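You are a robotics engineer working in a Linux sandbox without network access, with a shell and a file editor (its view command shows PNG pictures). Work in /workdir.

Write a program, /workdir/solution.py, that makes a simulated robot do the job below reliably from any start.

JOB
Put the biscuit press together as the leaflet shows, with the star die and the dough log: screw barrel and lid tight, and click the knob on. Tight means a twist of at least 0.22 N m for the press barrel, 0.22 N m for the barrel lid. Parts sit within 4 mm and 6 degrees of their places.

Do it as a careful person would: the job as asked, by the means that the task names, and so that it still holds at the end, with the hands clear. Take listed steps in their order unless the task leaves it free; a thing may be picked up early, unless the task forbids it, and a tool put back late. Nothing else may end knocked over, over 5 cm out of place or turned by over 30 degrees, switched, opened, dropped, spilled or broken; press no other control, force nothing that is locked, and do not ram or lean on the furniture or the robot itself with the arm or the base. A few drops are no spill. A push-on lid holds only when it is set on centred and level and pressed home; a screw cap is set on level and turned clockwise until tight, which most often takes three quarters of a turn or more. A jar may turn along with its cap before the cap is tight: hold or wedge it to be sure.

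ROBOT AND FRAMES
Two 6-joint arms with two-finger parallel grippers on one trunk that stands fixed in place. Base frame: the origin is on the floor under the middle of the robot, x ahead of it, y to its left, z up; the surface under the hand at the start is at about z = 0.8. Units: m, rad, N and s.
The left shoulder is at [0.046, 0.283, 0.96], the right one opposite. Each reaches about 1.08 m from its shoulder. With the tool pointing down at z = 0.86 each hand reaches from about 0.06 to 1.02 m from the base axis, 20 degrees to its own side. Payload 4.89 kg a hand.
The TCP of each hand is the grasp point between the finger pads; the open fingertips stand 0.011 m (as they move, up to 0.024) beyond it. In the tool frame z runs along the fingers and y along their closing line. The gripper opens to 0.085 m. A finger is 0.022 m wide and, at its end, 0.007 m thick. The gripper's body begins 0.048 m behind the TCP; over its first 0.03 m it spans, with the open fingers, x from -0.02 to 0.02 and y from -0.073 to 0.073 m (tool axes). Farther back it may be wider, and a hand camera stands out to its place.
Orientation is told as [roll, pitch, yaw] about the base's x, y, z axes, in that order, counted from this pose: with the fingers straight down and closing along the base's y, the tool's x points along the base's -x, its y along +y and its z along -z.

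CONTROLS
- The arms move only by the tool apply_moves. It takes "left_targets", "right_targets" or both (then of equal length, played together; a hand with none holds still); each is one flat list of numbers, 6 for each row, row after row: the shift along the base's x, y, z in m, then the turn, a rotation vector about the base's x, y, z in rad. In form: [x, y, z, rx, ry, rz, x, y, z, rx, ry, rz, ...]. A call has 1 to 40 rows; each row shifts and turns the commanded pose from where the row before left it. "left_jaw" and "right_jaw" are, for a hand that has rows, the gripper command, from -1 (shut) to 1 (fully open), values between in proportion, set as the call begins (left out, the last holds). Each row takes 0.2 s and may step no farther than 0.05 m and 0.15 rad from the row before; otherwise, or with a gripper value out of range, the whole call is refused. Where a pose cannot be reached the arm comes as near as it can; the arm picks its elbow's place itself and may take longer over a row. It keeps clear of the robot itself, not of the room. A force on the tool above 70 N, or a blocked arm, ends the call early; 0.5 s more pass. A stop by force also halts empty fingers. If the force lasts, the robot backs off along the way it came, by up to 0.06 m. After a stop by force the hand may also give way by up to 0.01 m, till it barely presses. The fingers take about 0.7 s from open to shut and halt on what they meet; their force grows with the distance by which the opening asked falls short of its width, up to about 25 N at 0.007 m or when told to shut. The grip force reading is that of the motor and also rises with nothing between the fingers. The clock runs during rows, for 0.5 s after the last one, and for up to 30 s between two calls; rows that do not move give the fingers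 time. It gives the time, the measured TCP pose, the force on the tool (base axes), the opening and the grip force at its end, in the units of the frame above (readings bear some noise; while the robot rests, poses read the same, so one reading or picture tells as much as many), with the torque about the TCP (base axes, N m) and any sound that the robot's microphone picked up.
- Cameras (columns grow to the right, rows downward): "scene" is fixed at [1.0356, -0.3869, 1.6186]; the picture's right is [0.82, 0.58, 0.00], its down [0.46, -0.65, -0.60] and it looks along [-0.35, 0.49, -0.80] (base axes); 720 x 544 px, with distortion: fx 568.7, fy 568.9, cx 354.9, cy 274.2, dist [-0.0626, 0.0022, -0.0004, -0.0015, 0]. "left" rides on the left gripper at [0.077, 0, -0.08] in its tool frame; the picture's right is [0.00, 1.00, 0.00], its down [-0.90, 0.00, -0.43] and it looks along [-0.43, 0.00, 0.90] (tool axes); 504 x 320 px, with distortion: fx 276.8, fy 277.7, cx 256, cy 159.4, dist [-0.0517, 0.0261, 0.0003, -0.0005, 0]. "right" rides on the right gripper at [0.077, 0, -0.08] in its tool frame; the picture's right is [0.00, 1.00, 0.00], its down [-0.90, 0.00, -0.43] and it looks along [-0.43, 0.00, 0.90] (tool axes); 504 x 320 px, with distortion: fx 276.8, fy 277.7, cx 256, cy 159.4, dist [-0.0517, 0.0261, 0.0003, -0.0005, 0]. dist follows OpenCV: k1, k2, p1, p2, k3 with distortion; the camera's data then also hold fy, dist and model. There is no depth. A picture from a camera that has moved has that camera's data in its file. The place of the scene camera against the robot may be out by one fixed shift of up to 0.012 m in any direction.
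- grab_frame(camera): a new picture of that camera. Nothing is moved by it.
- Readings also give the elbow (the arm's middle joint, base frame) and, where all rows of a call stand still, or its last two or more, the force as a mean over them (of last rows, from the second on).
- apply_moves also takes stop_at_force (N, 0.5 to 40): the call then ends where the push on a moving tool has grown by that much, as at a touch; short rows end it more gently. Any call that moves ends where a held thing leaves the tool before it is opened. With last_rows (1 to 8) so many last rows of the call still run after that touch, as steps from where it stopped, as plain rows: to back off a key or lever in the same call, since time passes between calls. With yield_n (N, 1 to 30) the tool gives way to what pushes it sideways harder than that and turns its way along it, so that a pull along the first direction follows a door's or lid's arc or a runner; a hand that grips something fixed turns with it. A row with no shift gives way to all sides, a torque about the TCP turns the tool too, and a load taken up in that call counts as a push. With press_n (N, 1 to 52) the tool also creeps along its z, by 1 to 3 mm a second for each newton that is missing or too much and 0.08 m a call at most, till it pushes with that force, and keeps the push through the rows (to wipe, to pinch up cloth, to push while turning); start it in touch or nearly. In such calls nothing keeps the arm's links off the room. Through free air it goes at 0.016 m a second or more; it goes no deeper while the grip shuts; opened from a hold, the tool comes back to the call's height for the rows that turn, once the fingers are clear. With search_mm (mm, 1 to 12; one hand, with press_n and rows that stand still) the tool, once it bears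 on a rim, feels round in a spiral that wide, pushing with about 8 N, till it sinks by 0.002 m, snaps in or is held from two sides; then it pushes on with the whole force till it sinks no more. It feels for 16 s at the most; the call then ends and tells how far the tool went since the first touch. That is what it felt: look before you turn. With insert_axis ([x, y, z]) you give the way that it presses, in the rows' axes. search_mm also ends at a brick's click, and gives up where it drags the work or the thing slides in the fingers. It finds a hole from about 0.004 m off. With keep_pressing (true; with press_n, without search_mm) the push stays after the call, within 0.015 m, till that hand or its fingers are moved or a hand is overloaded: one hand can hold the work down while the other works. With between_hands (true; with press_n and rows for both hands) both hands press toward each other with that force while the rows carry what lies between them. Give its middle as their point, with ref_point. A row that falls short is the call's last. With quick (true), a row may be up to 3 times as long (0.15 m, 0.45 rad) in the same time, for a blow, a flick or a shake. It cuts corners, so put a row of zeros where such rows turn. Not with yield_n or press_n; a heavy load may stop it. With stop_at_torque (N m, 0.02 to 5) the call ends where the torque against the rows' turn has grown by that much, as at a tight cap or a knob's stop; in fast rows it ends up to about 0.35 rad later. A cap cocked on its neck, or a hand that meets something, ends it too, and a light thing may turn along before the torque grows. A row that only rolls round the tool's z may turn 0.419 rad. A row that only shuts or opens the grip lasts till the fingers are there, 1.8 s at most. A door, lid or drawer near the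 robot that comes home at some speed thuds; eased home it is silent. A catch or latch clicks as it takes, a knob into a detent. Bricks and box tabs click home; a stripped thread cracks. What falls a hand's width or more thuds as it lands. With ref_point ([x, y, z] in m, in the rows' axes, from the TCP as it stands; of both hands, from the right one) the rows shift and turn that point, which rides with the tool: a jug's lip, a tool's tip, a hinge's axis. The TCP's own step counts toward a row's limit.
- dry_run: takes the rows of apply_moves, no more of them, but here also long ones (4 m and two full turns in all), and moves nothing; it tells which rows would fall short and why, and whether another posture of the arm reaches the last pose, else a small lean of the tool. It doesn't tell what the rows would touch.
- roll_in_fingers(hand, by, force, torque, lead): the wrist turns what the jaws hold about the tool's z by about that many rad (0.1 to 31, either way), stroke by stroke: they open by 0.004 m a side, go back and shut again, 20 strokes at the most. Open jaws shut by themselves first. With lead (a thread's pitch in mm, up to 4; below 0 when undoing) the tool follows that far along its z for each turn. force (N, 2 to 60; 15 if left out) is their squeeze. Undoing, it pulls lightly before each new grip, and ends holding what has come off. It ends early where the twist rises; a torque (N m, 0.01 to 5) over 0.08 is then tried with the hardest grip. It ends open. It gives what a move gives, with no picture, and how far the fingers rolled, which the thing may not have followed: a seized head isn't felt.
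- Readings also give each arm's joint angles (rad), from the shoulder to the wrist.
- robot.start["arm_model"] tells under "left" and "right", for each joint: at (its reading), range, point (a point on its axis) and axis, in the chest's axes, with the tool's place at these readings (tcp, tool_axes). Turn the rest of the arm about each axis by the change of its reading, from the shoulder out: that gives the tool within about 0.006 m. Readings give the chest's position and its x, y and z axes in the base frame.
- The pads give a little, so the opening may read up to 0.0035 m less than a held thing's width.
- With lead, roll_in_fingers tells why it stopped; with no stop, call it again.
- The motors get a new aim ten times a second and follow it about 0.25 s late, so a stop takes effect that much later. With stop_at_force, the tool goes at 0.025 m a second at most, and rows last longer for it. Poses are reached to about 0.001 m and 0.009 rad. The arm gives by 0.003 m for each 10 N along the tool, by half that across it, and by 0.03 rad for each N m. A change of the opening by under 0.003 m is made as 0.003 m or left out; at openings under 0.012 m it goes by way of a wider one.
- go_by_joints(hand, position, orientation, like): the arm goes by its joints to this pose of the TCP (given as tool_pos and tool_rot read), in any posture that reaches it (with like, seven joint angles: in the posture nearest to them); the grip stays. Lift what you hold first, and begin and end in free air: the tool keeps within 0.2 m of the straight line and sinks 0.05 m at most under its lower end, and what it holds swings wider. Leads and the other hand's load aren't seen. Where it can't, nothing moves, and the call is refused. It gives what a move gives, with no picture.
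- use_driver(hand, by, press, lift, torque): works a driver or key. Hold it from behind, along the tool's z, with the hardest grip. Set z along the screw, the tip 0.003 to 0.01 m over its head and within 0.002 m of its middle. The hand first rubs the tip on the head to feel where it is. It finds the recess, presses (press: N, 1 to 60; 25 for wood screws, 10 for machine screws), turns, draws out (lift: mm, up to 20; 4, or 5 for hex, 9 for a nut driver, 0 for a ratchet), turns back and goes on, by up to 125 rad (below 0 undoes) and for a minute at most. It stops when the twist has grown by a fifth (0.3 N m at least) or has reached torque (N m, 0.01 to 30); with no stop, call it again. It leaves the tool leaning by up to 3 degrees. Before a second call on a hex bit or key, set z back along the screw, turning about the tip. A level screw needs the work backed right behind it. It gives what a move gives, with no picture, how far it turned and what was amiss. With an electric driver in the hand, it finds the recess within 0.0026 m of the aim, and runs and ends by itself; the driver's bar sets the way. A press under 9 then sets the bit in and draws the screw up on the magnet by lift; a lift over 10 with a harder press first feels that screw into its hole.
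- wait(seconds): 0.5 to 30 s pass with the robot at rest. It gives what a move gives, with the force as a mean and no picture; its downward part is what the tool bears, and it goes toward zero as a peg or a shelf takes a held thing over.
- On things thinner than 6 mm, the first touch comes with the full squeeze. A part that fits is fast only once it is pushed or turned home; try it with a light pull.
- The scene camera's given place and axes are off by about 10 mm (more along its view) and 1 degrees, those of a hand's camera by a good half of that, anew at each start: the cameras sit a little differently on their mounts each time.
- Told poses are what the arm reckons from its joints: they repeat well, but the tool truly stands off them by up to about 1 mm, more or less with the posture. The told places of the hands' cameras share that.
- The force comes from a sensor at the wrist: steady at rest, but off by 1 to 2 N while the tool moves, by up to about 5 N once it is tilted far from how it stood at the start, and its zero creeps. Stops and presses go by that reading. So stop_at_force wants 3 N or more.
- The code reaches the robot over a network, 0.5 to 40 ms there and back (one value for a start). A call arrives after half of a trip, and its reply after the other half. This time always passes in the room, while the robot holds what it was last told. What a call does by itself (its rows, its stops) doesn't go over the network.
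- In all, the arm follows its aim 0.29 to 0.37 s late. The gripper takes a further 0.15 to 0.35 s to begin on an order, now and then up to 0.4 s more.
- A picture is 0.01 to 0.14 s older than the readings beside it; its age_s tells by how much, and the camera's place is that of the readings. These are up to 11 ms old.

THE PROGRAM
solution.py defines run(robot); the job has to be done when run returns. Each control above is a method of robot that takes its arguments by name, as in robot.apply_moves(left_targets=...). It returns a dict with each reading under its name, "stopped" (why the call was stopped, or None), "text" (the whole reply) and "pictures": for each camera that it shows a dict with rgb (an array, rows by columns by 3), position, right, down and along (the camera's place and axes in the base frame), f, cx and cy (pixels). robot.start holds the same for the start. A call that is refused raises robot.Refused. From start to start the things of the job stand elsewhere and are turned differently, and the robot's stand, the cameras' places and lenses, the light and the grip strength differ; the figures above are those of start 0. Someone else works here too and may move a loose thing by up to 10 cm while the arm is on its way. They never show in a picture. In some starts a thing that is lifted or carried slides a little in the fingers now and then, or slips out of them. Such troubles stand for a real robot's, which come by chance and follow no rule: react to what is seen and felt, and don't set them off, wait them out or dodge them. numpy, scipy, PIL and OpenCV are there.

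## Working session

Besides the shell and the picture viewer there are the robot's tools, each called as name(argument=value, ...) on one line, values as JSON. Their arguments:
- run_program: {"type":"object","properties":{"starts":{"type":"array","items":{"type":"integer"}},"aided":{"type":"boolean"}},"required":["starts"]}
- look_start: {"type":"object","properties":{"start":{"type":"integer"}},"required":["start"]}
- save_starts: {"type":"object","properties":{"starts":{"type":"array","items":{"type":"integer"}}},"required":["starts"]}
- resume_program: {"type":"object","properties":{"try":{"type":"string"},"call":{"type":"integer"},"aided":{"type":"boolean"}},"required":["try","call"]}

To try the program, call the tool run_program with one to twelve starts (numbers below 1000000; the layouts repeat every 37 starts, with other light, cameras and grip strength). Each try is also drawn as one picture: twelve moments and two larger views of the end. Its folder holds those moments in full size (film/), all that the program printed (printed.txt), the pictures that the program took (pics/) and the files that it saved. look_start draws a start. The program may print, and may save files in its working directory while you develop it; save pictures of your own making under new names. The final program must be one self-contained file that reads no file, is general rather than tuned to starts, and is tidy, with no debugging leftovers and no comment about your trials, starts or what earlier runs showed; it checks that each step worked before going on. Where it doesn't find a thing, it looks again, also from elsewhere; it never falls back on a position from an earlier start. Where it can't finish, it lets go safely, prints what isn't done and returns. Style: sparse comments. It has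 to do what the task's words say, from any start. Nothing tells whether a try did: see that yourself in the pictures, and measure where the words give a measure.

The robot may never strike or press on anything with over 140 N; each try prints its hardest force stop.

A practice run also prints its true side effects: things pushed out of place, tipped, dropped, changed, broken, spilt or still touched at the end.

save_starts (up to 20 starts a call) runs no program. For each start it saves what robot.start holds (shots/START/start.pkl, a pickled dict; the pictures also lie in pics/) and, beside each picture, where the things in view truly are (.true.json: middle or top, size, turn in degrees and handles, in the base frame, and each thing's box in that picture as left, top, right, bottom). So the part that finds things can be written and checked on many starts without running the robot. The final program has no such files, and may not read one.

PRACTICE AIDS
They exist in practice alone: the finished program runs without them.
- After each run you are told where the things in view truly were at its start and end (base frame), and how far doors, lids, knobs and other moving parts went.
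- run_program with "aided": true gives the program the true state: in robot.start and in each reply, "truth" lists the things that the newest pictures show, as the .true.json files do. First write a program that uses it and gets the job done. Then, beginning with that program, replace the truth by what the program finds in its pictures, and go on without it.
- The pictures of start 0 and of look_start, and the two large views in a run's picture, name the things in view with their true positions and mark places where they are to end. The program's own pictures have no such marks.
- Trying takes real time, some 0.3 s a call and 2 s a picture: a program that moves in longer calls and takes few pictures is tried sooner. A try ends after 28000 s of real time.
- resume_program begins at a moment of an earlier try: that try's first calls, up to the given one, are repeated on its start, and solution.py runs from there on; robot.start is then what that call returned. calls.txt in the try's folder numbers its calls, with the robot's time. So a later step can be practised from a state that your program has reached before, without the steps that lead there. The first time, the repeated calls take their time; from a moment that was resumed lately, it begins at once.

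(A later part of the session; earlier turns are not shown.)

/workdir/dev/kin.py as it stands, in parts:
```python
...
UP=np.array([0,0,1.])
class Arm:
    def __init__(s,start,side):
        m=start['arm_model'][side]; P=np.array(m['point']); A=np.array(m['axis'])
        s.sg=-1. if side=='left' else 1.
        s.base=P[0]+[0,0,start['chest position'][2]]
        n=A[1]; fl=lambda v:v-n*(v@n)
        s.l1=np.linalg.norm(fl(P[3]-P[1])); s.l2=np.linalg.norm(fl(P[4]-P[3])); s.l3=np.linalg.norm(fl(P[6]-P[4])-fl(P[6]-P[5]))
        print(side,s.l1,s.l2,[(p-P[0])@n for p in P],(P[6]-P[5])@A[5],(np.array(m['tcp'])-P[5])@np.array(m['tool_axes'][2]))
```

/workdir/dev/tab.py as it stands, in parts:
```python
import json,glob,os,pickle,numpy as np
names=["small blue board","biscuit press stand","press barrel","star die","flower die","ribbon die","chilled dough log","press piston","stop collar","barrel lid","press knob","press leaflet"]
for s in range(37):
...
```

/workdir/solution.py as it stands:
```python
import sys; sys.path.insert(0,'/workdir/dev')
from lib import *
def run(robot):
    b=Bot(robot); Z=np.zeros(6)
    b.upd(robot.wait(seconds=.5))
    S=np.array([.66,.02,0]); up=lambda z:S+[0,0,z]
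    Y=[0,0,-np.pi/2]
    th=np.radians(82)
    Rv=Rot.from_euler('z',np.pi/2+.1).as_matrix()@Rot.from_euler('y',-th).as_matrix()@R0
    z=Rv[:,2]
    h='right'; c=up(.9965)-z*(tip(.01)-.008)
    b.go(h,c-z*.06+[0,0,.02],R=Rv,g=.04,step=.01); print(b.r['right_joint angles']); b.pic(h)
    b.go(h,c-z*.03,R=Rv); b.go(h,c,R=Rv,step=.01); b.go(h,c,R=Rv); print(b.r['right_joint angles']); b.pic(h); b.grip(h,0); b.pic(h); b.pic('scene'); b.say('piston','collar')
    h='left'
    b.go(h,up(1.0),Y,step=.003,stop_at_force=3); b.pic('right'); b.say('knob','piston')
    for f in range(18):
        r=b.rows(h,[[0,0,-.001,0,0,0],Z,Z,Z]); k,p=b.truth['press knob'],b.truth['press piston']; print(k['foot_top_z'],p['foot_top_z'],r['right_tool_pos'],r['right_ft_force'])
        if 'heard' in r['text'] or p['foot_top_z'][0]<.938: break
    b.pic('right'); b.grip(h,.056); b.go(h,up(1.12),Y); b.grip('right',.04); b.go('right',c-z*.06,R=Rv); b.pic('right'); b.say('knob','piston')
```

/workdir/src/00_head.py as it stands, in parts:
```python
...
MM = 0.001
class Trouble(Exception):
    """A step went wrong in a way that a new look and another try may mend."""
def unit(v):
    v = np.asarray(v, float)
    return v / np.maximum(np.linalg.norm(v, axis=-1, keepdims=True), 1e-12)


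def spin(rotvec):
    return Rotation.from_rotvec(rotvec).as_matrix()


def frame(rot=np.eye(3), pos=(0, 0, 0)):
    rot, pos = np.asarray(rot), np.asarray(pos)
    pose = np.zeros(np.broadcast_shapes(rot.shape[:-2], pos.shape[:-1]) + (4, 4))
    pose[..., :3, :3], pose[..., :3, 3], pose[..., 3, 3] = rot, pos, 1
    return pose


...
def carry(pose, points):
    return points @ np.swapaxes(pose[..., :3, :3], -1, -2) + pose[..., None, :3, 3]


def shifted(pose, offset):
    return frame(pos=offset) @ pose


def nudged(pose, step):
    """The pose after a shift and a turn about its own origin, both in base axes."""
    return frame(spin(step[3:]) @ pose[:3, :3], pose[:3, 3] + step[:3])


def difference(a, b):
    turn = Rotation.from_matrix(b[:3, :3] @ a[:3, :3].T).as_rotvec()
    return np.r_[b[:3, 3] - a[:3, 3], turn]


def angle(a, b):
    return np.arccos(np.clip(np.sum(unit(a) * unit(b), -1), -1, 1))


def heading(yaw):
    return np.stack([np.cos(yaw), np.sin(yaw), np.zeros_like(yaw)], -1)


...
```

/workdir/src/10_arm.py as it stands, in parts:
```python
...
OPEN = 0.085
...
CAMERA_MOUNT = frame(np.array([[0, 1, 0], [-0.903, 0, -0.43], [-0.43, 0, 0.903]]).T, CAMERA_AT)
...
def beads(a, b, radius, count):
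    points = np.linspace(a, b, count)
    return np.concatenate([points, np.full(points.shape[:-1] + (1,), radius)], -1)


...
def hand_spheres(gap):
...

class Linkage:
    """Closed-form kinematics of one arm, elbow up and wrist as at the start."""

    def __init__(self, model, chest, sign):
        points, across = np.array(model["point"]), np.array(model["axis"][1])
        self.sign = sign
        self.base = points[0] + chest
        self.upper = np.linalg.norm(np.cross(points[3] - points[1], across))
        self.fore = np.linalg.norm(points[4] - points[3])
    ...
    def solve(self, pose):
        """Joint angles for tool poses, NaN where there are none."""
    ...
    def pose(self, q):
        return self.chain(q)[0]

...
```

View /workdir/view/a.jpg

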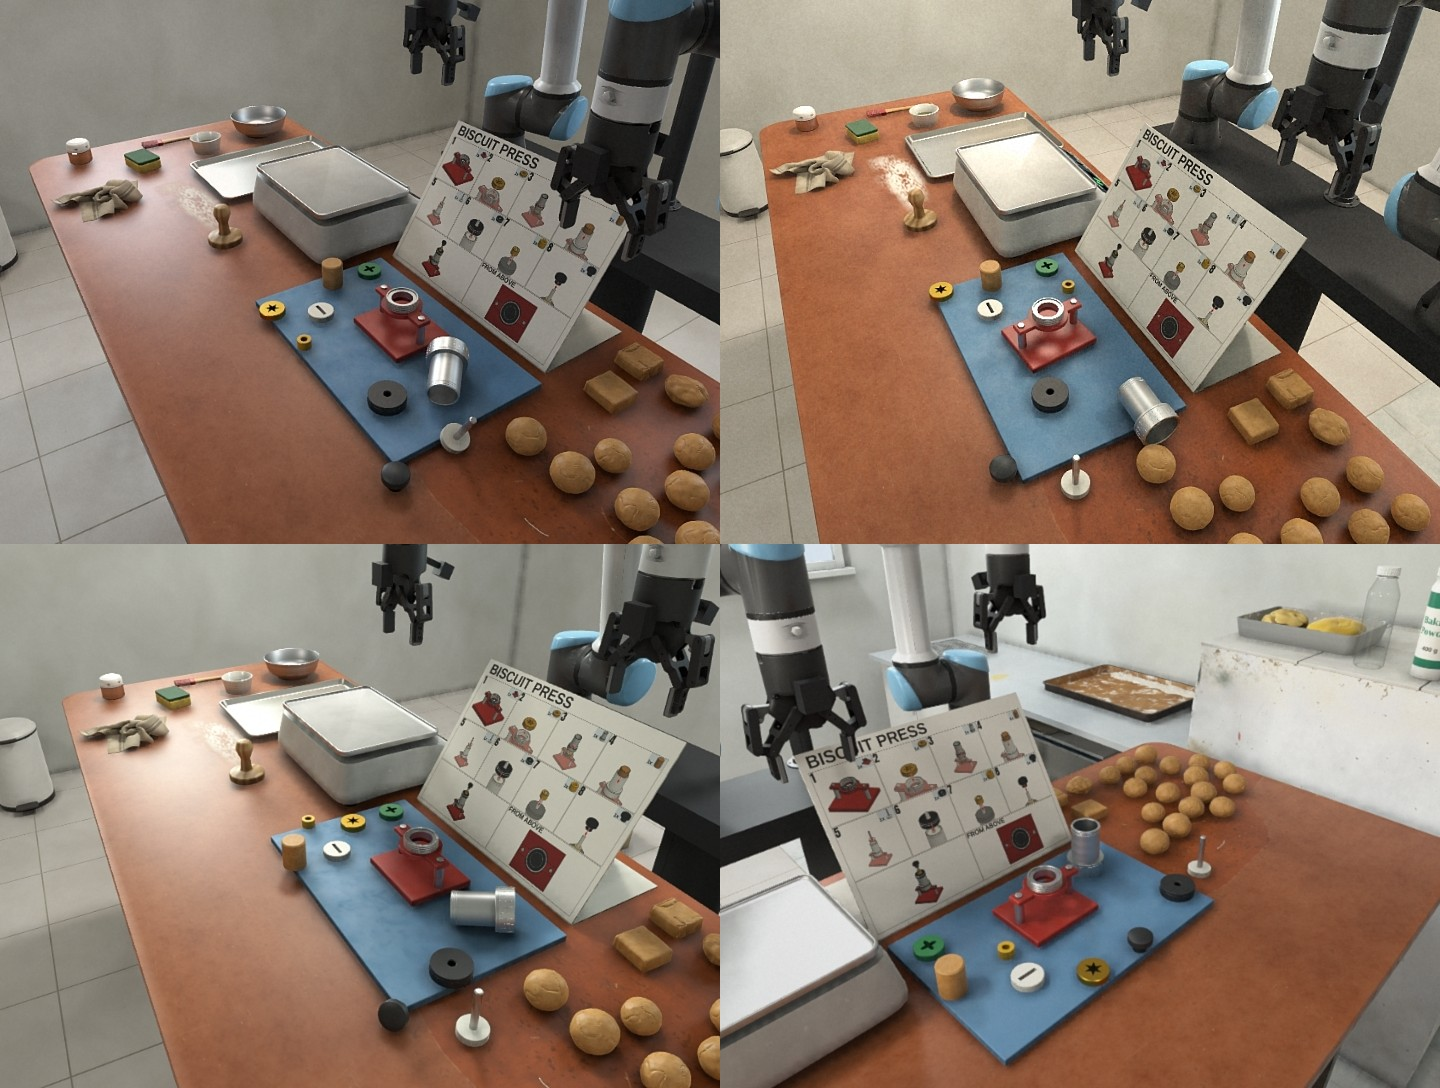

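```bash
cd /workdir; cat > src/20_shapes.py <<'E'


# ---------------------------------------------------------------- the things

class Piece:
    """A solid lofted through rings of corners, with samples along all its edges."""

    def __init__(self, rings, colour, spacing):
        beside, above = np.roll(rings, -1, 1), np.roll(rings, -1, 0)
        faces = unit(np.cross(np.roll(beside, -1, 0) - rings, above - beside))
        start, run, one, other = (np.stack(pair).reshape(-1, 3) for pair in (
            (rings, rings), (beside - rings, above - rings),
            (faces, faces), (np.roll(faces, 1, 0), np.roll(faces, 1, 1))))
        length = np.linalg.norm(run, axis=1)
        counts = np.ceil(length / spacing).astype(int)
        edge = np.repeat(np.arange(len(counts)), counts)
        share = (np.concatenate([np.arange(n) for n in counts]) + 0.5) / counts[edge]
        self.samples = np.stack([start[edge] + share[:, None] * run[edge], unit(run)[edge], one[edge], other[edge]], 1)
        self.corners, self.colour = rings.reshape(-1, 3), colour


class Block(Piece):
    def __init__(self, colour, size, centre, lean=0.0):
        self.half, self.place = np.array(size) * MM / 2, frame(spin(Y * lean), np.array(centre) * MM)
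        square = np.array([(1, 1), (-1, 1), (-1, -1), (1, -1)])
        rings = np.array([np.c_[square * scale, np.full(4, z)] for scale, z in ((0, -1), (1, -1), (1, 1), (0, 1))])
        super().__init__(carry(self.place, rings * self.half), colour, max(0.003, self.half.max() / 25))

    def distance(self, points):
        beyond = np.abs((points - self.place[:3, 3]) @ self.place[:3, :3]) - self.half
        return np.linalg.norm(np.maximum(beyond, 0), axis=-1) + np.minimum(beyond.max(-1), 0)


class Turned(Piece):
    """A body of revolution; its profile is (radius, height) in mm, anticlockwise."""
    CELL, MARGIN = 0.25, 40

    def __init__(self, colour, profile, x=0.0):
        profile = np.array(profile, float)
        self.place = X * x * MM
        around = heading(np.linspace(0, 2 * np.pi, int(np.clip(profile[:, 0].max() / 2, 5, 14)) * 4, endpoint=False))
        super().__init__((profile[:, :1, None] * around + profile[:, 1:, None] * Z) * MM + self.place, colour, 0.004)
        self.origin = np.array([0, profile[:, 1].min() - self.MARGIN])
        solid = np.zeros(((profile.max(0) + self.MARGIN - self.origin) / self.CELL).astype(int), np.uint8)
        cv2.fillPoly(solid, [np.round((profile - self.origin) / self.CELL).astype(np.int32)[:, ::-1].copy()], 1)
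        self.table = (ndimage.distance_transform_edt(1 - solid) - ndimage.distance_transform_edt(solid)) * self.CELL

    def distance(self, points):
        r = np.hypot(points[..., 0] - self.place[0], points[..., 1]) / (MM * self.CELL)
        z = (points[..., 2] / MM - self.origin[1]) / self.CELL
        i, j = np.clip(r, 0, self.table.shape[0] - 1), np.clip(z, 0, self.table.shape[1] - 1)
        return (self.table[(i + 0.5).astype(int), (j + 0.5).astype(int)] + np.hypot(r - i, z - j) * self.CELL) * MM


class Shape:
    def __init__(self, *pieces):
        self.pieces = pieces
        self.samples = np.concatenate([p.samples for p in pieces])
        self.colours = np.concatenate([np.full(len(p.samples), COLOURS.index(p.colour)) for p in pieces])
        self.crease = np.sum(self.samples[:, 2] * self.samples[:, 3], 1) < 0.6
        self.corners = np.concatenate([p.corners for p in pieces])
        self.low, self.high = self.corners.min(0), self.corners.max(0)
        self.middle = (self.low + self.high) / 2
        self.radius, self.height = self.high[0], self.high[2]
        self.reach = np.linalg.norm(self.corners - self.middle, axis=1).max()

    def distance(self, points):
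        return np.min([p.distance(points) for p in self.pieces], 0)


def tube(inner, outer, bottom, top):
    return [(inner, bottom), (outer, bottom), (outer, top), (inner, top)]


COLOURS = ["table", "board", "red", "gold", "yellow", "dough", "white", "black", "metal", "green"]
SHAPES = {
    "board": Shape(Block("board", (280, 440, 12), (0, 0, 6))),
    "leaflet": Shape(Block("white", (4, 420, 304), (-76, 0, 132), lean=-0.524)),
    "stand": Shape(Block("red", (130, 110, 12), (0, 0, 6)),
                   *(Block("red", (30, 26, 8), (x, 0, 58)) for x in (-47, 47)),
                   *(Turned("metal", tube(0, 6, 12, 66), x) for x in (-50, 50)),
                   Turned("red", tube(20, 35, 54, 62)),
                   Turned("metal", [(20, 62), (27, 62), (27, 75), (23.5, 75), (23.5, 72), (20, 72)])),
    "die": Shape(Turned("gold", tube(0, 23, 0, 12))),
    "flower die": Shape(Turned("green", tube(0, 23, 0, 12))),
    "ribbon die": Shape(Turned("white", tube(0, 23, 0, 12))),
    "barrel": Shape(Turned("metal", [(28, 0), (32, 0), (32, 24), (24.5, 24), (24.5, 88), (21.5, 88), (21.5, 22), (28, 22)])),
    "log": Shape(Turned("dough", [(0, 0), (17.5, 0), (19.5, 2), (19.5, 48), (17.5, 50), (0, 50)])),
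    "piston": Shape(Turned("white", tube(0, 20.5, 0, 10)), Turned("metal", tube(0, 5, 10, 75))),
    "lid": Shape(Turned("black", [(25.5, 0), (29, 0), (29, 17), (6, 17), (6, 11), (25.5, 11)])),
    "collar": Shape(Turned("yellow", tube(6, 11.7, 0, 16))),
    "knob": Shape(Turned("black", [(0, 0), (11, 0), (11, 13), (19, 14), (19, 22), (15, 26), (8, 28.3), (0, 29)])),
}


@dataclass(eq=False)
class Thing:
    name: str
    pose: np.ndarray
    score: float = 0.0

    @property
    def shape(self):
        return SHAPES[self.name]

    @property
    def axis(self):
        return self.pose[:3, 2]

    @property
    def foot(self):
        return self.pose[:3, 3]

    @property
    def middle(self):
        return self.foot + self.pose[:3, :3] @ self.shape.middle

    def distance(self, points):
        return self.shape.distance((points - self.foot) @ self.pose[:3, :3])
E
cat > dev/build.py <<'E'
"""build.py [extra.py ...]: concatenates src/*.py (+ dev tails) into solution.py"""
import sys,glob
src=''.join(open(f).read() for f in sorted(glob.glob('/workdir/src/*.py')))
for f in sys.argv[1:]: src+='\n\n'+open(f).read()
open('/workdir/solution.py','w').write(src)
print(len(src.split('\n')),'lines')
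E
cat > dev/load.py <<'E'
"""from load import * : the program's names, for offline work"""
import glob as _g
for _f in sorted(_g.glob('/workdir/src/*.py')): exec(compile(open(_f).read(),_f,'exec'))
E
cd dev; python3 -c "
import time;t=time.time()
from load import *
print(time.time()-t)
for n,s in SHAPES.items(): print(n,len(s.samples),s.crease.sum(),s.low,s.high)
"; cat t_kin.py
```

```text
0.6485636234283447
board 584 344 [-0.14 -0.22  0.  ] [0.14  0.22  0.012]
leaflet 708 500 [-0.15378446 -0.21       -0.00060605] [0.00178446 0.21       0.26460605]
stand 4092 1732 [-0.065 -0.055  0.   ] [0.065 0.055 0.075]
die 880 220 [-0.023 -0.023  0.   ] [0.023 0.023 0.012]
flower die 880 220 [-0.023 -0.023  0.   ] [0.023 0.023 0.012]
ribbon die 880 220 [-0.023 -0.023  0.   ] [0.023 0.023 0.012]
barrel 3324 448 [-0.032 -0.032  0.   ] [0.032 0.032 0.088]
log 1476 468 [-0.0195 -0.0195  0.    ] [0.0195 0.0195 0.05  ]
piston 1600 580 [-0.0205 -0.0205  0.    ] [0.0205 0.0205 0.075 ]
lid 1568 336 [-0.029 -0.029  0.   ] [0.029 0.029 0.017]
collar 320 80 [-0.0117 -0.0117  0.    ] [0.0117 0.0117 0.016 ]
knob 1188 396 [-0.019 -0.019  0.   ] [0.019 0.019 0.029]
import pickle,glob,json
exec(open('/workdir/src/00_head.py').read()+open('/workdir/src/10_arm.py').read())
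d=pickle.load(open('/workdir/shots/0/start.pkl','rb'))
L={s:Linkage(d['arm_model'][s],np.array(d['chest position']),g) for s,g in(('left',-1),('right',1))}
def proj(p,P):
    R=np.array([p['right'],p['down'],p['along']]); c=(P-p['position'])@R.T; x=c[:,:2]/c[:,2:]; r2=(x**2).sum(1,keepdims=True)
    return x*(1+p['dist'][0]*r2+p['dist'][1]*r2*r2)*p['f']+[p['cx'],p['cy']],c[:,2]
out=[]
for f,crop in (('runs/012_start0/v004_scene.pkl',(0,0,420,380)),('runs/009_start0/v006_right.pkl',(130,60,400,320)),('runs/006_start0/v006_right.pkl',(130,100,400,320))):
    p=pickle.load(open('/workdir/'+f,'rb')); r=p['read']; k=700/(crop[3]-crop[1])
    im=cv2.resize(p['rgb'][crop[1]:crop[3],crop[0]:crop[2],::-1],None,fx=k,fy=k,interpolation=cv2.INTER_CUBIC); im=(255*(im/255)**.6).astype(np.uint8)
    for s in L:
        T=frame(Rotation.from_euler('xyz',r[s+'_tool_rot']).as_matrix()@TOOL_DOWN,r[s+'_tool_pos']); q=L[s].solve(T)
        print(np.round(q-np.delete(r[s+'_joint angles'],2),3),np.abs(L[s].pose(q)-T).max())
        if p['cam']==s: continue
        h=hand_spheres(r[s+'_finger_gap']); S=np.r_[np.c_[carry(T,h[:,:3]),h[:,3]],L[s].spheres(q)]
        uv,z=proj(p,S[:,:3])
        for (u,v),zz,rr in zip(uv,z,S[:,3]):
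            if zz>.03 and abs(u)<2000 and abs(v)<2000: cv2.circle(im,(int((u-crop[0]+.5)*k),int((v-crop[1]+.5)*k)),int(rr*p['f']/zz*k),(0,255,0),1)
    out.append(im)
cv2.imwrite('/workdir/view/a.jpg',np.concatenate(out,1))
```

```bash
cd /workdir; cat > src/50_motion.py <<'E'


# ---------------------------------------------------------------- moving

SIDE_LIMIT = 0.78
NEAR_EDGE = 0.25
FAR = 0.06


class Room:
    """The robot's latest readings and all that is known to stand on the table."""

    def __init__(self, robot):
        self.robot, self.reading = robot, robot.start
        self.arms = [Arm(self, "left", -1), Arm(self, "right", 1)]
        self.mounts = {name: np.eye(4) for name in ("left", "right", "scene")}
        self.things, self.clutter = {}, None
        self.unknown_below = TABLE + 0.27

    def call(self, control, **arguments):
        self.reading = getattr(self.robot, control)(**arguments)
        return self.reading

    def clearance(self, spheres, ignore=()):
        """Least distance of each set of spheres from everything on the table, up to FAR."""
        centres, radii = spheres[..., :3], spheres[..., 3]
        over = np.hypot(np.maximum(NEAR_EDGE - centres[..., 0], 0), np.maximum(centres[..., 2] - self.unknown_below, 0))
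        free = np.minimum(np.where(over > 0, over, centres[..., 2] - self.unknown_below), SIDE_LIMIT - np.abs(centres[..., 1]))
        if self.clutter is not None:
            free = np.minimum(free, self.clutter.distance(centres))
        for thing in self.things.values():
            if thing.name not in ignore:
                corners = carry(thing.pose, thing.shape.corners)
                outside = np.maximum(corners.min(0) - centres, centres - corners.max(0)).max(-1)
                near = outside < radii + FAR
                free[near] = np.minimum(free[near], thing.distance(centres[near]))
        return np.minimum((free - radii).min(-1), FAR)


class Arm:
    def __init__(self, room, name, sign):
        self.room, self.name = room, name
        self.linkage = Linkage(room.reading["arm_model"][name], np.array(room.reading["chest position"]), sign)
        self.load = None

    def read(self, key):
        return np.array(self.room.reading[f"{self.name}_{key}"])

    @property
    def pose(self):
        return frame(Rotation.from_euler("xyz", self.read("tool_rot")).as_matrix() @ TOOL_DOWN, self.read("tool_pos"))

    @property
    def joints(self):
        return np.delete(self.read("joint angles"), 2)

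    @property
    def gap(self):
        return float(self.read("finger_gap"))

    @property
    def other(self):
        return self.room.arms[self is self.room.arms[0]]

    def hand(self, pose, gap=None, load=None):
        spheres = hand_spheres(self.gap if gap is None else gap)
        if load is not None:
            corners = carry(load.pose, load.shape.corners[::3])
            spheres = np.r_[spheres, np.c_[corners, np.zeros(len(corners))]]
        return carry_spheres(pose, spheres)

    def clearance(self, q, gap=None, load=None, ignore=()):
        """Least distance from the table's things and from the robot itself, for each set of joint angles."""
        pose, links = self.linkage.pose(q), self.linkage.spheres(q)
        bulk = carry_spheres(pose, HAND_BULK)
        other = np.r_[self.linkage_of_other(), carry_spheres(self.other.pose, HAND_BULK)]
        return np.min([self.room.clearance(np.concatenate([self.hand(pose, gap, load), links], -2), ignore),
                       apart(np.concatenate([bulk, links], -2), other) - 0.02,
                       apart(bulk, links[..., :OWN_FAR_LINKS, :]) - 0.01], 0)

    def linkage_of_other(self):
        return self.other.linkage.spheres(self.other.joints)

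    def passable(self, a, b, margin):
        path = np.linspace(a, b, 2 + int(np.abs(b - a) @ (0.9, 0.9, 0.6, 0.3, 0.3, 0.1) / 0.012))
        free = self.clearance(path, load=self.load)
        return free.min() >= min(margin, free[0] - 2 * MM, free[-1] - 2 * MM)

    def route(self, goal):
        """Joint angles at the corners of a free way to the goal pose, or None."""
        ends = []
        for pose in self.pose, goal:
            inward = unit((self.linkage.base - pose[:3, 3]) * (1, 1, 0))
            poses = [shifted(pose, Z * up + inward * back) for up, back in
                     ((0, 0), (0.05, 0), (0.1, 0.01), (0.17, 0.04), (0.25, 0.08), (0.12, 0.08), (0.33, 0.15))]
            ends.append(self.linkage.solve(np.array(poses)))
        ends[0][0] = self.joints
        if np.isnan(ends[1][0]).any():
            return None
        known = {}

        def free(a, b):
            key = (a.tobytes(), b.tobytes())
            if key not in known:
                known[key] = not np.isnan(a + b).any() and (np.array_equal(a, b) or self.passable(a, b, 0.018))
            return known[key]

        for i, j in sorted(product(range(len(ends[0])), repeat=2), key=sum):
            corners = [ends[0][0], ends[0][i], ends[1][j], ends[1][0]]
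            if free(*corners[:2]) and free(*corners[2:]) and free(*corners[1:3]):
                return corners
        return None

    def travel(self, goal, gap=None):
        """Goes to the pose around everything known; tells whether there was a way."""
        corners = self.route(goal)
        if corners is None:
            return False
        poses = []
        for a, b in zip(corners, corners[1:]):
            if not np.array_equal(a, b):
                fine = self.linkage.pose(np.linspace(a, b, 60))
                steps = np.array([difference(p, n) for p, n in zip(fine, fine[1:])])
                count = np.maximum(np.linalg.norm(steps[:, :3], axis=1) / 0.04, np.linalg.norm(steps[:, 3:], axis=1) / 0.125).max() * 59
                poses += [*self.linkage.pose(np.linspace(a, b, 2 + int(count))[1:]), fine[-1]]
        poses.append(goal)
        for first in range(0, len(poses), 40):
            reply = self.follow(poses[first:first + 40], gap)
            if reply["stopped"]:
                raise Trouble(f"the {self.name} arm was stopped on its way: {reply['stopped']}")
        return True

    def follow(self, poses, gap=None, **options):
        rows = [difference(a, b) for a, b in zip([self.pose, *poses], poses)]
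        if gap is not None:
            options[f"{self.name}_jaw"] = float(np.clip(2 * gap / OPEN - 1, -1, 1))
        return self.room.call("apply_moves", **{f"{self.name}_targets": np.ravel(rows).tolist()}, **options)

    def slide(self, goal, step=0.02, gap=None, **options):
        """A straight move."""
        start = self.pose
        way = difference(start, goal)
        count = min(39, 1 + int(max(np.linalg.norm(way[:3]) / step, np.linalg.norm(way[3:]) / 0.12)))
        return self.follow([nudged(start, way * (i + 1) / count) for i in range(count)] + [goal], gap, **options)

    def park(self):
        home = frame(TOOL_DOWN, (0.36, -0.46 * self.linkage.sign, TABLE + 0.44))
        if np.linalg.norm(difference(self.pose, home)) > 0.02 and not self.travel(home):
            raise Trouble(f"the {self.name} arm finds no way to its resting place")

    def look(self):
        return View(self.room, self.name)

    def look_around(self, point, distance, count, seen=()):
        """Views of the point from sides as different as the arm can manage."""
        grid = np.array(list(product(np.radians(range(0, 360, 20)), np.radians((50, 65, 80)),
                                     np.radians((-90, -45, 0, 45, 90)), (1, 1.2, 1.5))))
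        azimuth, elevation, roll, scale = grid.T
        outward = heading(azimuth) * np.cos(elevation)[:, None] + Z * np.sin(elevation)[:, None]
        right = heading(azimuth - np.pi / 2)
        axes = np.stack([right, np.cross(-outward, right), -outward], -1) @ spin(Z * roll[:, None])
        eyes = point + outward * (distance * scale)[:, None]
        poses = frame(axes, eyes) @ inv(CAMERA_MOUNT)
        q = self.linkage.solve(poses)
        tilt = angle(poses[:, :3, 2], -Z)
        usable = np.flatnonzero(~np.isnan(q[:, 0]) & (tilt < 0.8))
        sight = np.moveaxis(beads(point + outward[usable] * 0.07, eyes[usable], 0, 14), 0, 1)
        usable = usable[(self.clearance(q[usable], load=self.load) > 0.015) & self.room.in_sight(sight)]
        cost = 1.5 * (scale - 1) + 0.5 * tilt + 0.6 * np.abs(elevation - 1.05)
        views, sides = [], [unit(view.eye - point) for view in seen]
        while len(views) < count and len(usable):
            novelty = np.min([np.minimum(angle(outward[usable], side), 0.8) for side in sides], 0) if sides else 0
            best = usable[np.argmin(cost[usable] - 2 * novelty + 0.06 * np.abs(q[usable] - self.joints).sum(1))]
            usable = usable[usable != best]
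            if self.travel(poses[best]):
                views.append(self.look())
                sides.append(outward[best])
        return views
E
python3 - <<'E'
import re
p='/workdir/src/10_arm.py'; s=open(p).read()
s=s.replace('''class Linkage:''','''HAND_BULK = np.r_[beads((0, 0, -0.07), (0, 0, -0.265), 0.05, 6), beads((0, -0.035, -0.02), (0, 0.035, -0.02), 0.035, 2),
                  beads((-0.045, 0, -0.1), (0.08, 0, -0.09), 0.028, 2)]
OWN_FAR_LINKS = 15


def carry_spheres(pose, spheres):
    centres = carry(pose, spheres[:, :3])
    return np.concatenate([centres, np.broadcast_to(spheres[:, 3:], centres.shape[:-1] + (1,))], -1)


def apart(a, b):
    gaps = np.linalg.norm(a[..., :, None, :3] - b[..., None, :, :3], axis=-1) - a[..., :, None, 3] - b[..., None, :, 3]
    return gaps.min((-1, -2))


class Linkage:''')
open(p,'w').write(s)
p='/workdir/src/50_motion.py'; s=open(p).read()
s=s.replace('''

class Arm:''','''
    def in_sight(self, lines):
        leaflet = self.things.get("leaflet")
        return leaflet is None or leaflet.distance(lines[..., :3]).min(-1) > 0.025


class Arm:''')
open(p,'w').write(s)
E
cat > src/30_view.py <<'E'


# ---------------------------------------------------------------- pictures

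class View:
    """One picture, freed of distortion, with the robot's own body masked out."""

    def __init__(self, room, camera):
        picture = room.robot.grab_frame(camera=camera)["pictures"][camera]
        self.raw = dict(picture, cam=camera, read={k: v for k, v in room.reading.items() if k not in ("pictures", "truth")})
        self.eye = picture["position"]
E
cat > dev/collect.py <<'E'
import pickle, sys, time
class Heights:
    def __init__(s,truth):
        s.b=[]
        for t in truth:
            if 'leaflet' in t['name'] or 'board' in t['name']: continue
            top=t.get('top_z') or (t.get('foot_top_z') or [0,0])[1]
            if not top: continue
            h=np.array(t.get('size',[.06,.06,.06])); r=h.max()/2 if t.get('tilt',0)>3 else h[:2].max()/2
            s.b.append((np.array([*t['centre'][:2],0.8]),np.array([r,r,top-0.8])))
    def distance(s,p):
        d=p[...,2]-0.86
        for c,h in s.b: d=np.minimum(d,np.linalg.norm(np.maximum(np.abs(p-c)-h,0),axis=-1))
        return d
def run(robot):
    sys.stdout=open('log.txt','w',buffering=1)
    truth={}; grab=robot.grab_frame
    def note(r):
        for t in r.get('truth') or []: truth[t['name'] if 'dough b' not in t['name'] else str(t['centre'][:2])]=t
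        return r
    class Rb:
        start=robot.start
        def __getattr__(s,k): return getattr(robot,k)
        def grab_frame(s,**k): return note(grab(**k))
    note(robot.start)
    room=Room(Rb()); out=[]
    def keep(tag,views):
        for v in views: out.append(dict(v.raw,tag=tag))
        print(tag,len(views),room.reading['time'],round(time.process_time(),1))
    for arm in room.arms:
        arm.slide(shifted(arm.pose,Z*max(0,1.16-arm.pose[2,3])),0.04); arm.park()
    keep('scene',[View(room,'scene')])
    c=np.array(truth['star die']['centre'])*0+[truth['biscuit press stand']['centre'][0]+.03,truth['biscuit press stand']['centre'][1],.812]
    if 'small blue board' in truth: c[:2]=truth['small blue board']['centre'][:2]
    for arm in room.arms:
        keep('high',arm.look_around(c-Y*arm.linkage.sign*0.1-X*.03,0.43,2)); arm.park()
    t=truth['press leaflet']
    room.things['leaflet']=Thing('leaflet',frame(spin(Z*np.radians(t['yaw']-90)),[t['centre'][0]+.09,t['centre'][1],.8]))
    room.unknown_below=0.93
    if 'small blue board' in truth: c[:2]=truth['small blue board']['centre'][:2]
    for arm in room.arms:
        keep('mid',arm.look_around(c-Y*arm.linkage.sign*0.15+X*.02,0.3,3))
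        room.unknown_below=0.8; room.clutter=Heights(truth.values())
        keep('stand',arm.look_around(np.array(truth['biscuit press stand']['centre'])+Z*.025,0.17,2))
        for n in ('star die','press barrel','chilled dough log','press piston','barrel lid','stop collar','press knob'):
            p=np.array(truth[n]['centre'])
            if (p[1]>0)==(arm.name=='left'): keep(n,arm.look_around(p,0.17,3))
        arm.park(); room.unknown_below=0.93
    pickle.dump(dict(views=out,truth=truth,start={k:v for k,v in robot.start.items() if k!='pictures'}),open('data.pkl','wb'))
E
python3 dev/build.py dev/collect.py
```

```text
558 lines
```

run_program(starts=[2], aided=true)

```text
start 2: the program ran to its end; ended at 184 s after 80 calls; force stops 0; side effects: none; picture: runs/013_start2/film.png
truly, at the start (base frame, m): biscuit press stand middle [0.71, 0.12, 0.849], turned 90.0 degrees; star die middle [0.794, -0.106, 0.816], turned -107.0 degrees; chilled dough log middle [0.875, -0.078, 0.837], turned 71.0 degrees; press piston middle [0.74, 0.305, 0.849], turned 90.0 degrees; stop collar middle [0.869, -0.003, 0.82], turned 149.0 degrees; press barrel middle [0.647, 0.274, 0.842], turned -50.0 degrees; barrel lid middle [0.823, 0.32, 0.82], turned 65.0 degrees; press knob middle [0.854, 0.199, 0.826], turned 4.0 degrees; weighing scale middle [0.562, -0.3, 0.858], turned -90.0 degrees; flower die middle [0.655, -0.06, 0.818], turned 90.0 degrees; scale tare key middle [0.434, -0.34, 0.865], slid to -0.0 (shut 0.0, open 0.002); press leaflet middle [0.475, 0.11, 0.933], turned 90.0 degrees; scale power key middle [0.434, -0.391, 0.865], slid to -0.0 (shut 0.0, open 0.002); dough block middle [0.43, 0.392, 0.811]; dough block middle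 [0.525, 0.409, 0.811]; rough dough lump middle [0.43, 0.475, 0.814]
truly, at the end (base frame, m): biscuit press stand middle [0.71, 0.12, 0.849], turned 90.0 degrees; star die middle [0.794, -0.106, 0.816], turned -107.0 degrees; chilled dough log middle [0.875, -0.078, 0.837], turned 71.0 degrees; press piston middle [0.74, 0.305, 0.849], turned 90.0 degrees; stop collar middle [0.869, -0.003, 0.82], turned 149.0 degrees; press barrel middle [0.647, 0.274, 0.842], turned -50.0 degrees; barrel lid middle [0.823, 0.32, 0.82], turned 65.0 degrees; press knob middle [0.854, 0.199, 0.826], turned 4.0 degrees; scale power key middle [0.434, -0.391, 0.865], slid to -0.0 (shut 0.0, open 0.002); scale tare key middle [0.434, -0.34, 0.865], slid to -0.0 (shut 0.0, open 0.002); rough dough lump middle [0.43, 0.475, 0.814]; dough ball middle [0.447, 0.559, 0.819]
truly, parts that move: scale tare key slides from 0 (shut) to 2 (open) mm: -0 at the start, -0 to -0 on the way, -0 at the end; scale power key slides from 0 (shut) to 2 (open) mm: -0 at the start, -0 to -0 on the way, -0 at the end
```

```bash
cd /workdir; d=$(ls -d runs/* | tail -1); cat $d/log.txt; grep -c . $d/calls.txt
```

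```text
scene 1 8.2 0.6
high 2 16.5 0.7
high 2 30.6 0.8
mid 3 48.7 0.9
stand 2 56.1 1.1
press barrel 3 71.8 1.4
press piston 3 83.4 1.7
barrel lid 3 96.7 1.9
press knob 3 107.4 2.1
mid 3 126.4 2.4
stand 2 133.7 2.5
star die 3 154.2 3.0
chilled dough log 3 164.7 3.2
stop collar 3 176.9 3.3
80
```

```bash
cd /workdir; cat > dev/sheet2.py <<'E'
import sys,glob,pickle
from PIL import Image
d=sys.argv[1] if sys.argv[1]!='last' else sorted(glob.glob('/workdir/runs/*'))[-1]
V=pickle.load(open(d+'/data.pkl','rb'))['views']; sc=float(sys.argv[2]); w,h=int(504*sc),int(320*sc); c=int(1600/w)
M=Image.new('RGB',(w*c,h*((len(V)+c-1)//c)))
for i,v in enumerate(V): M.paste(Image.fromarray(v['rgb']).resize((w,h),Image.LANCZOS),(w*(i%c),h*(i//c)))
M.save('/workdir/view/a.jpg',quality=90)
E
python3 dev/sheet2.py last 0.63; du -sh runs/013*; df -h /workdir | tail -1
```

```text
31M	runs/013_start2
/dev/vda        252G  1.6G   80G   2% /
```

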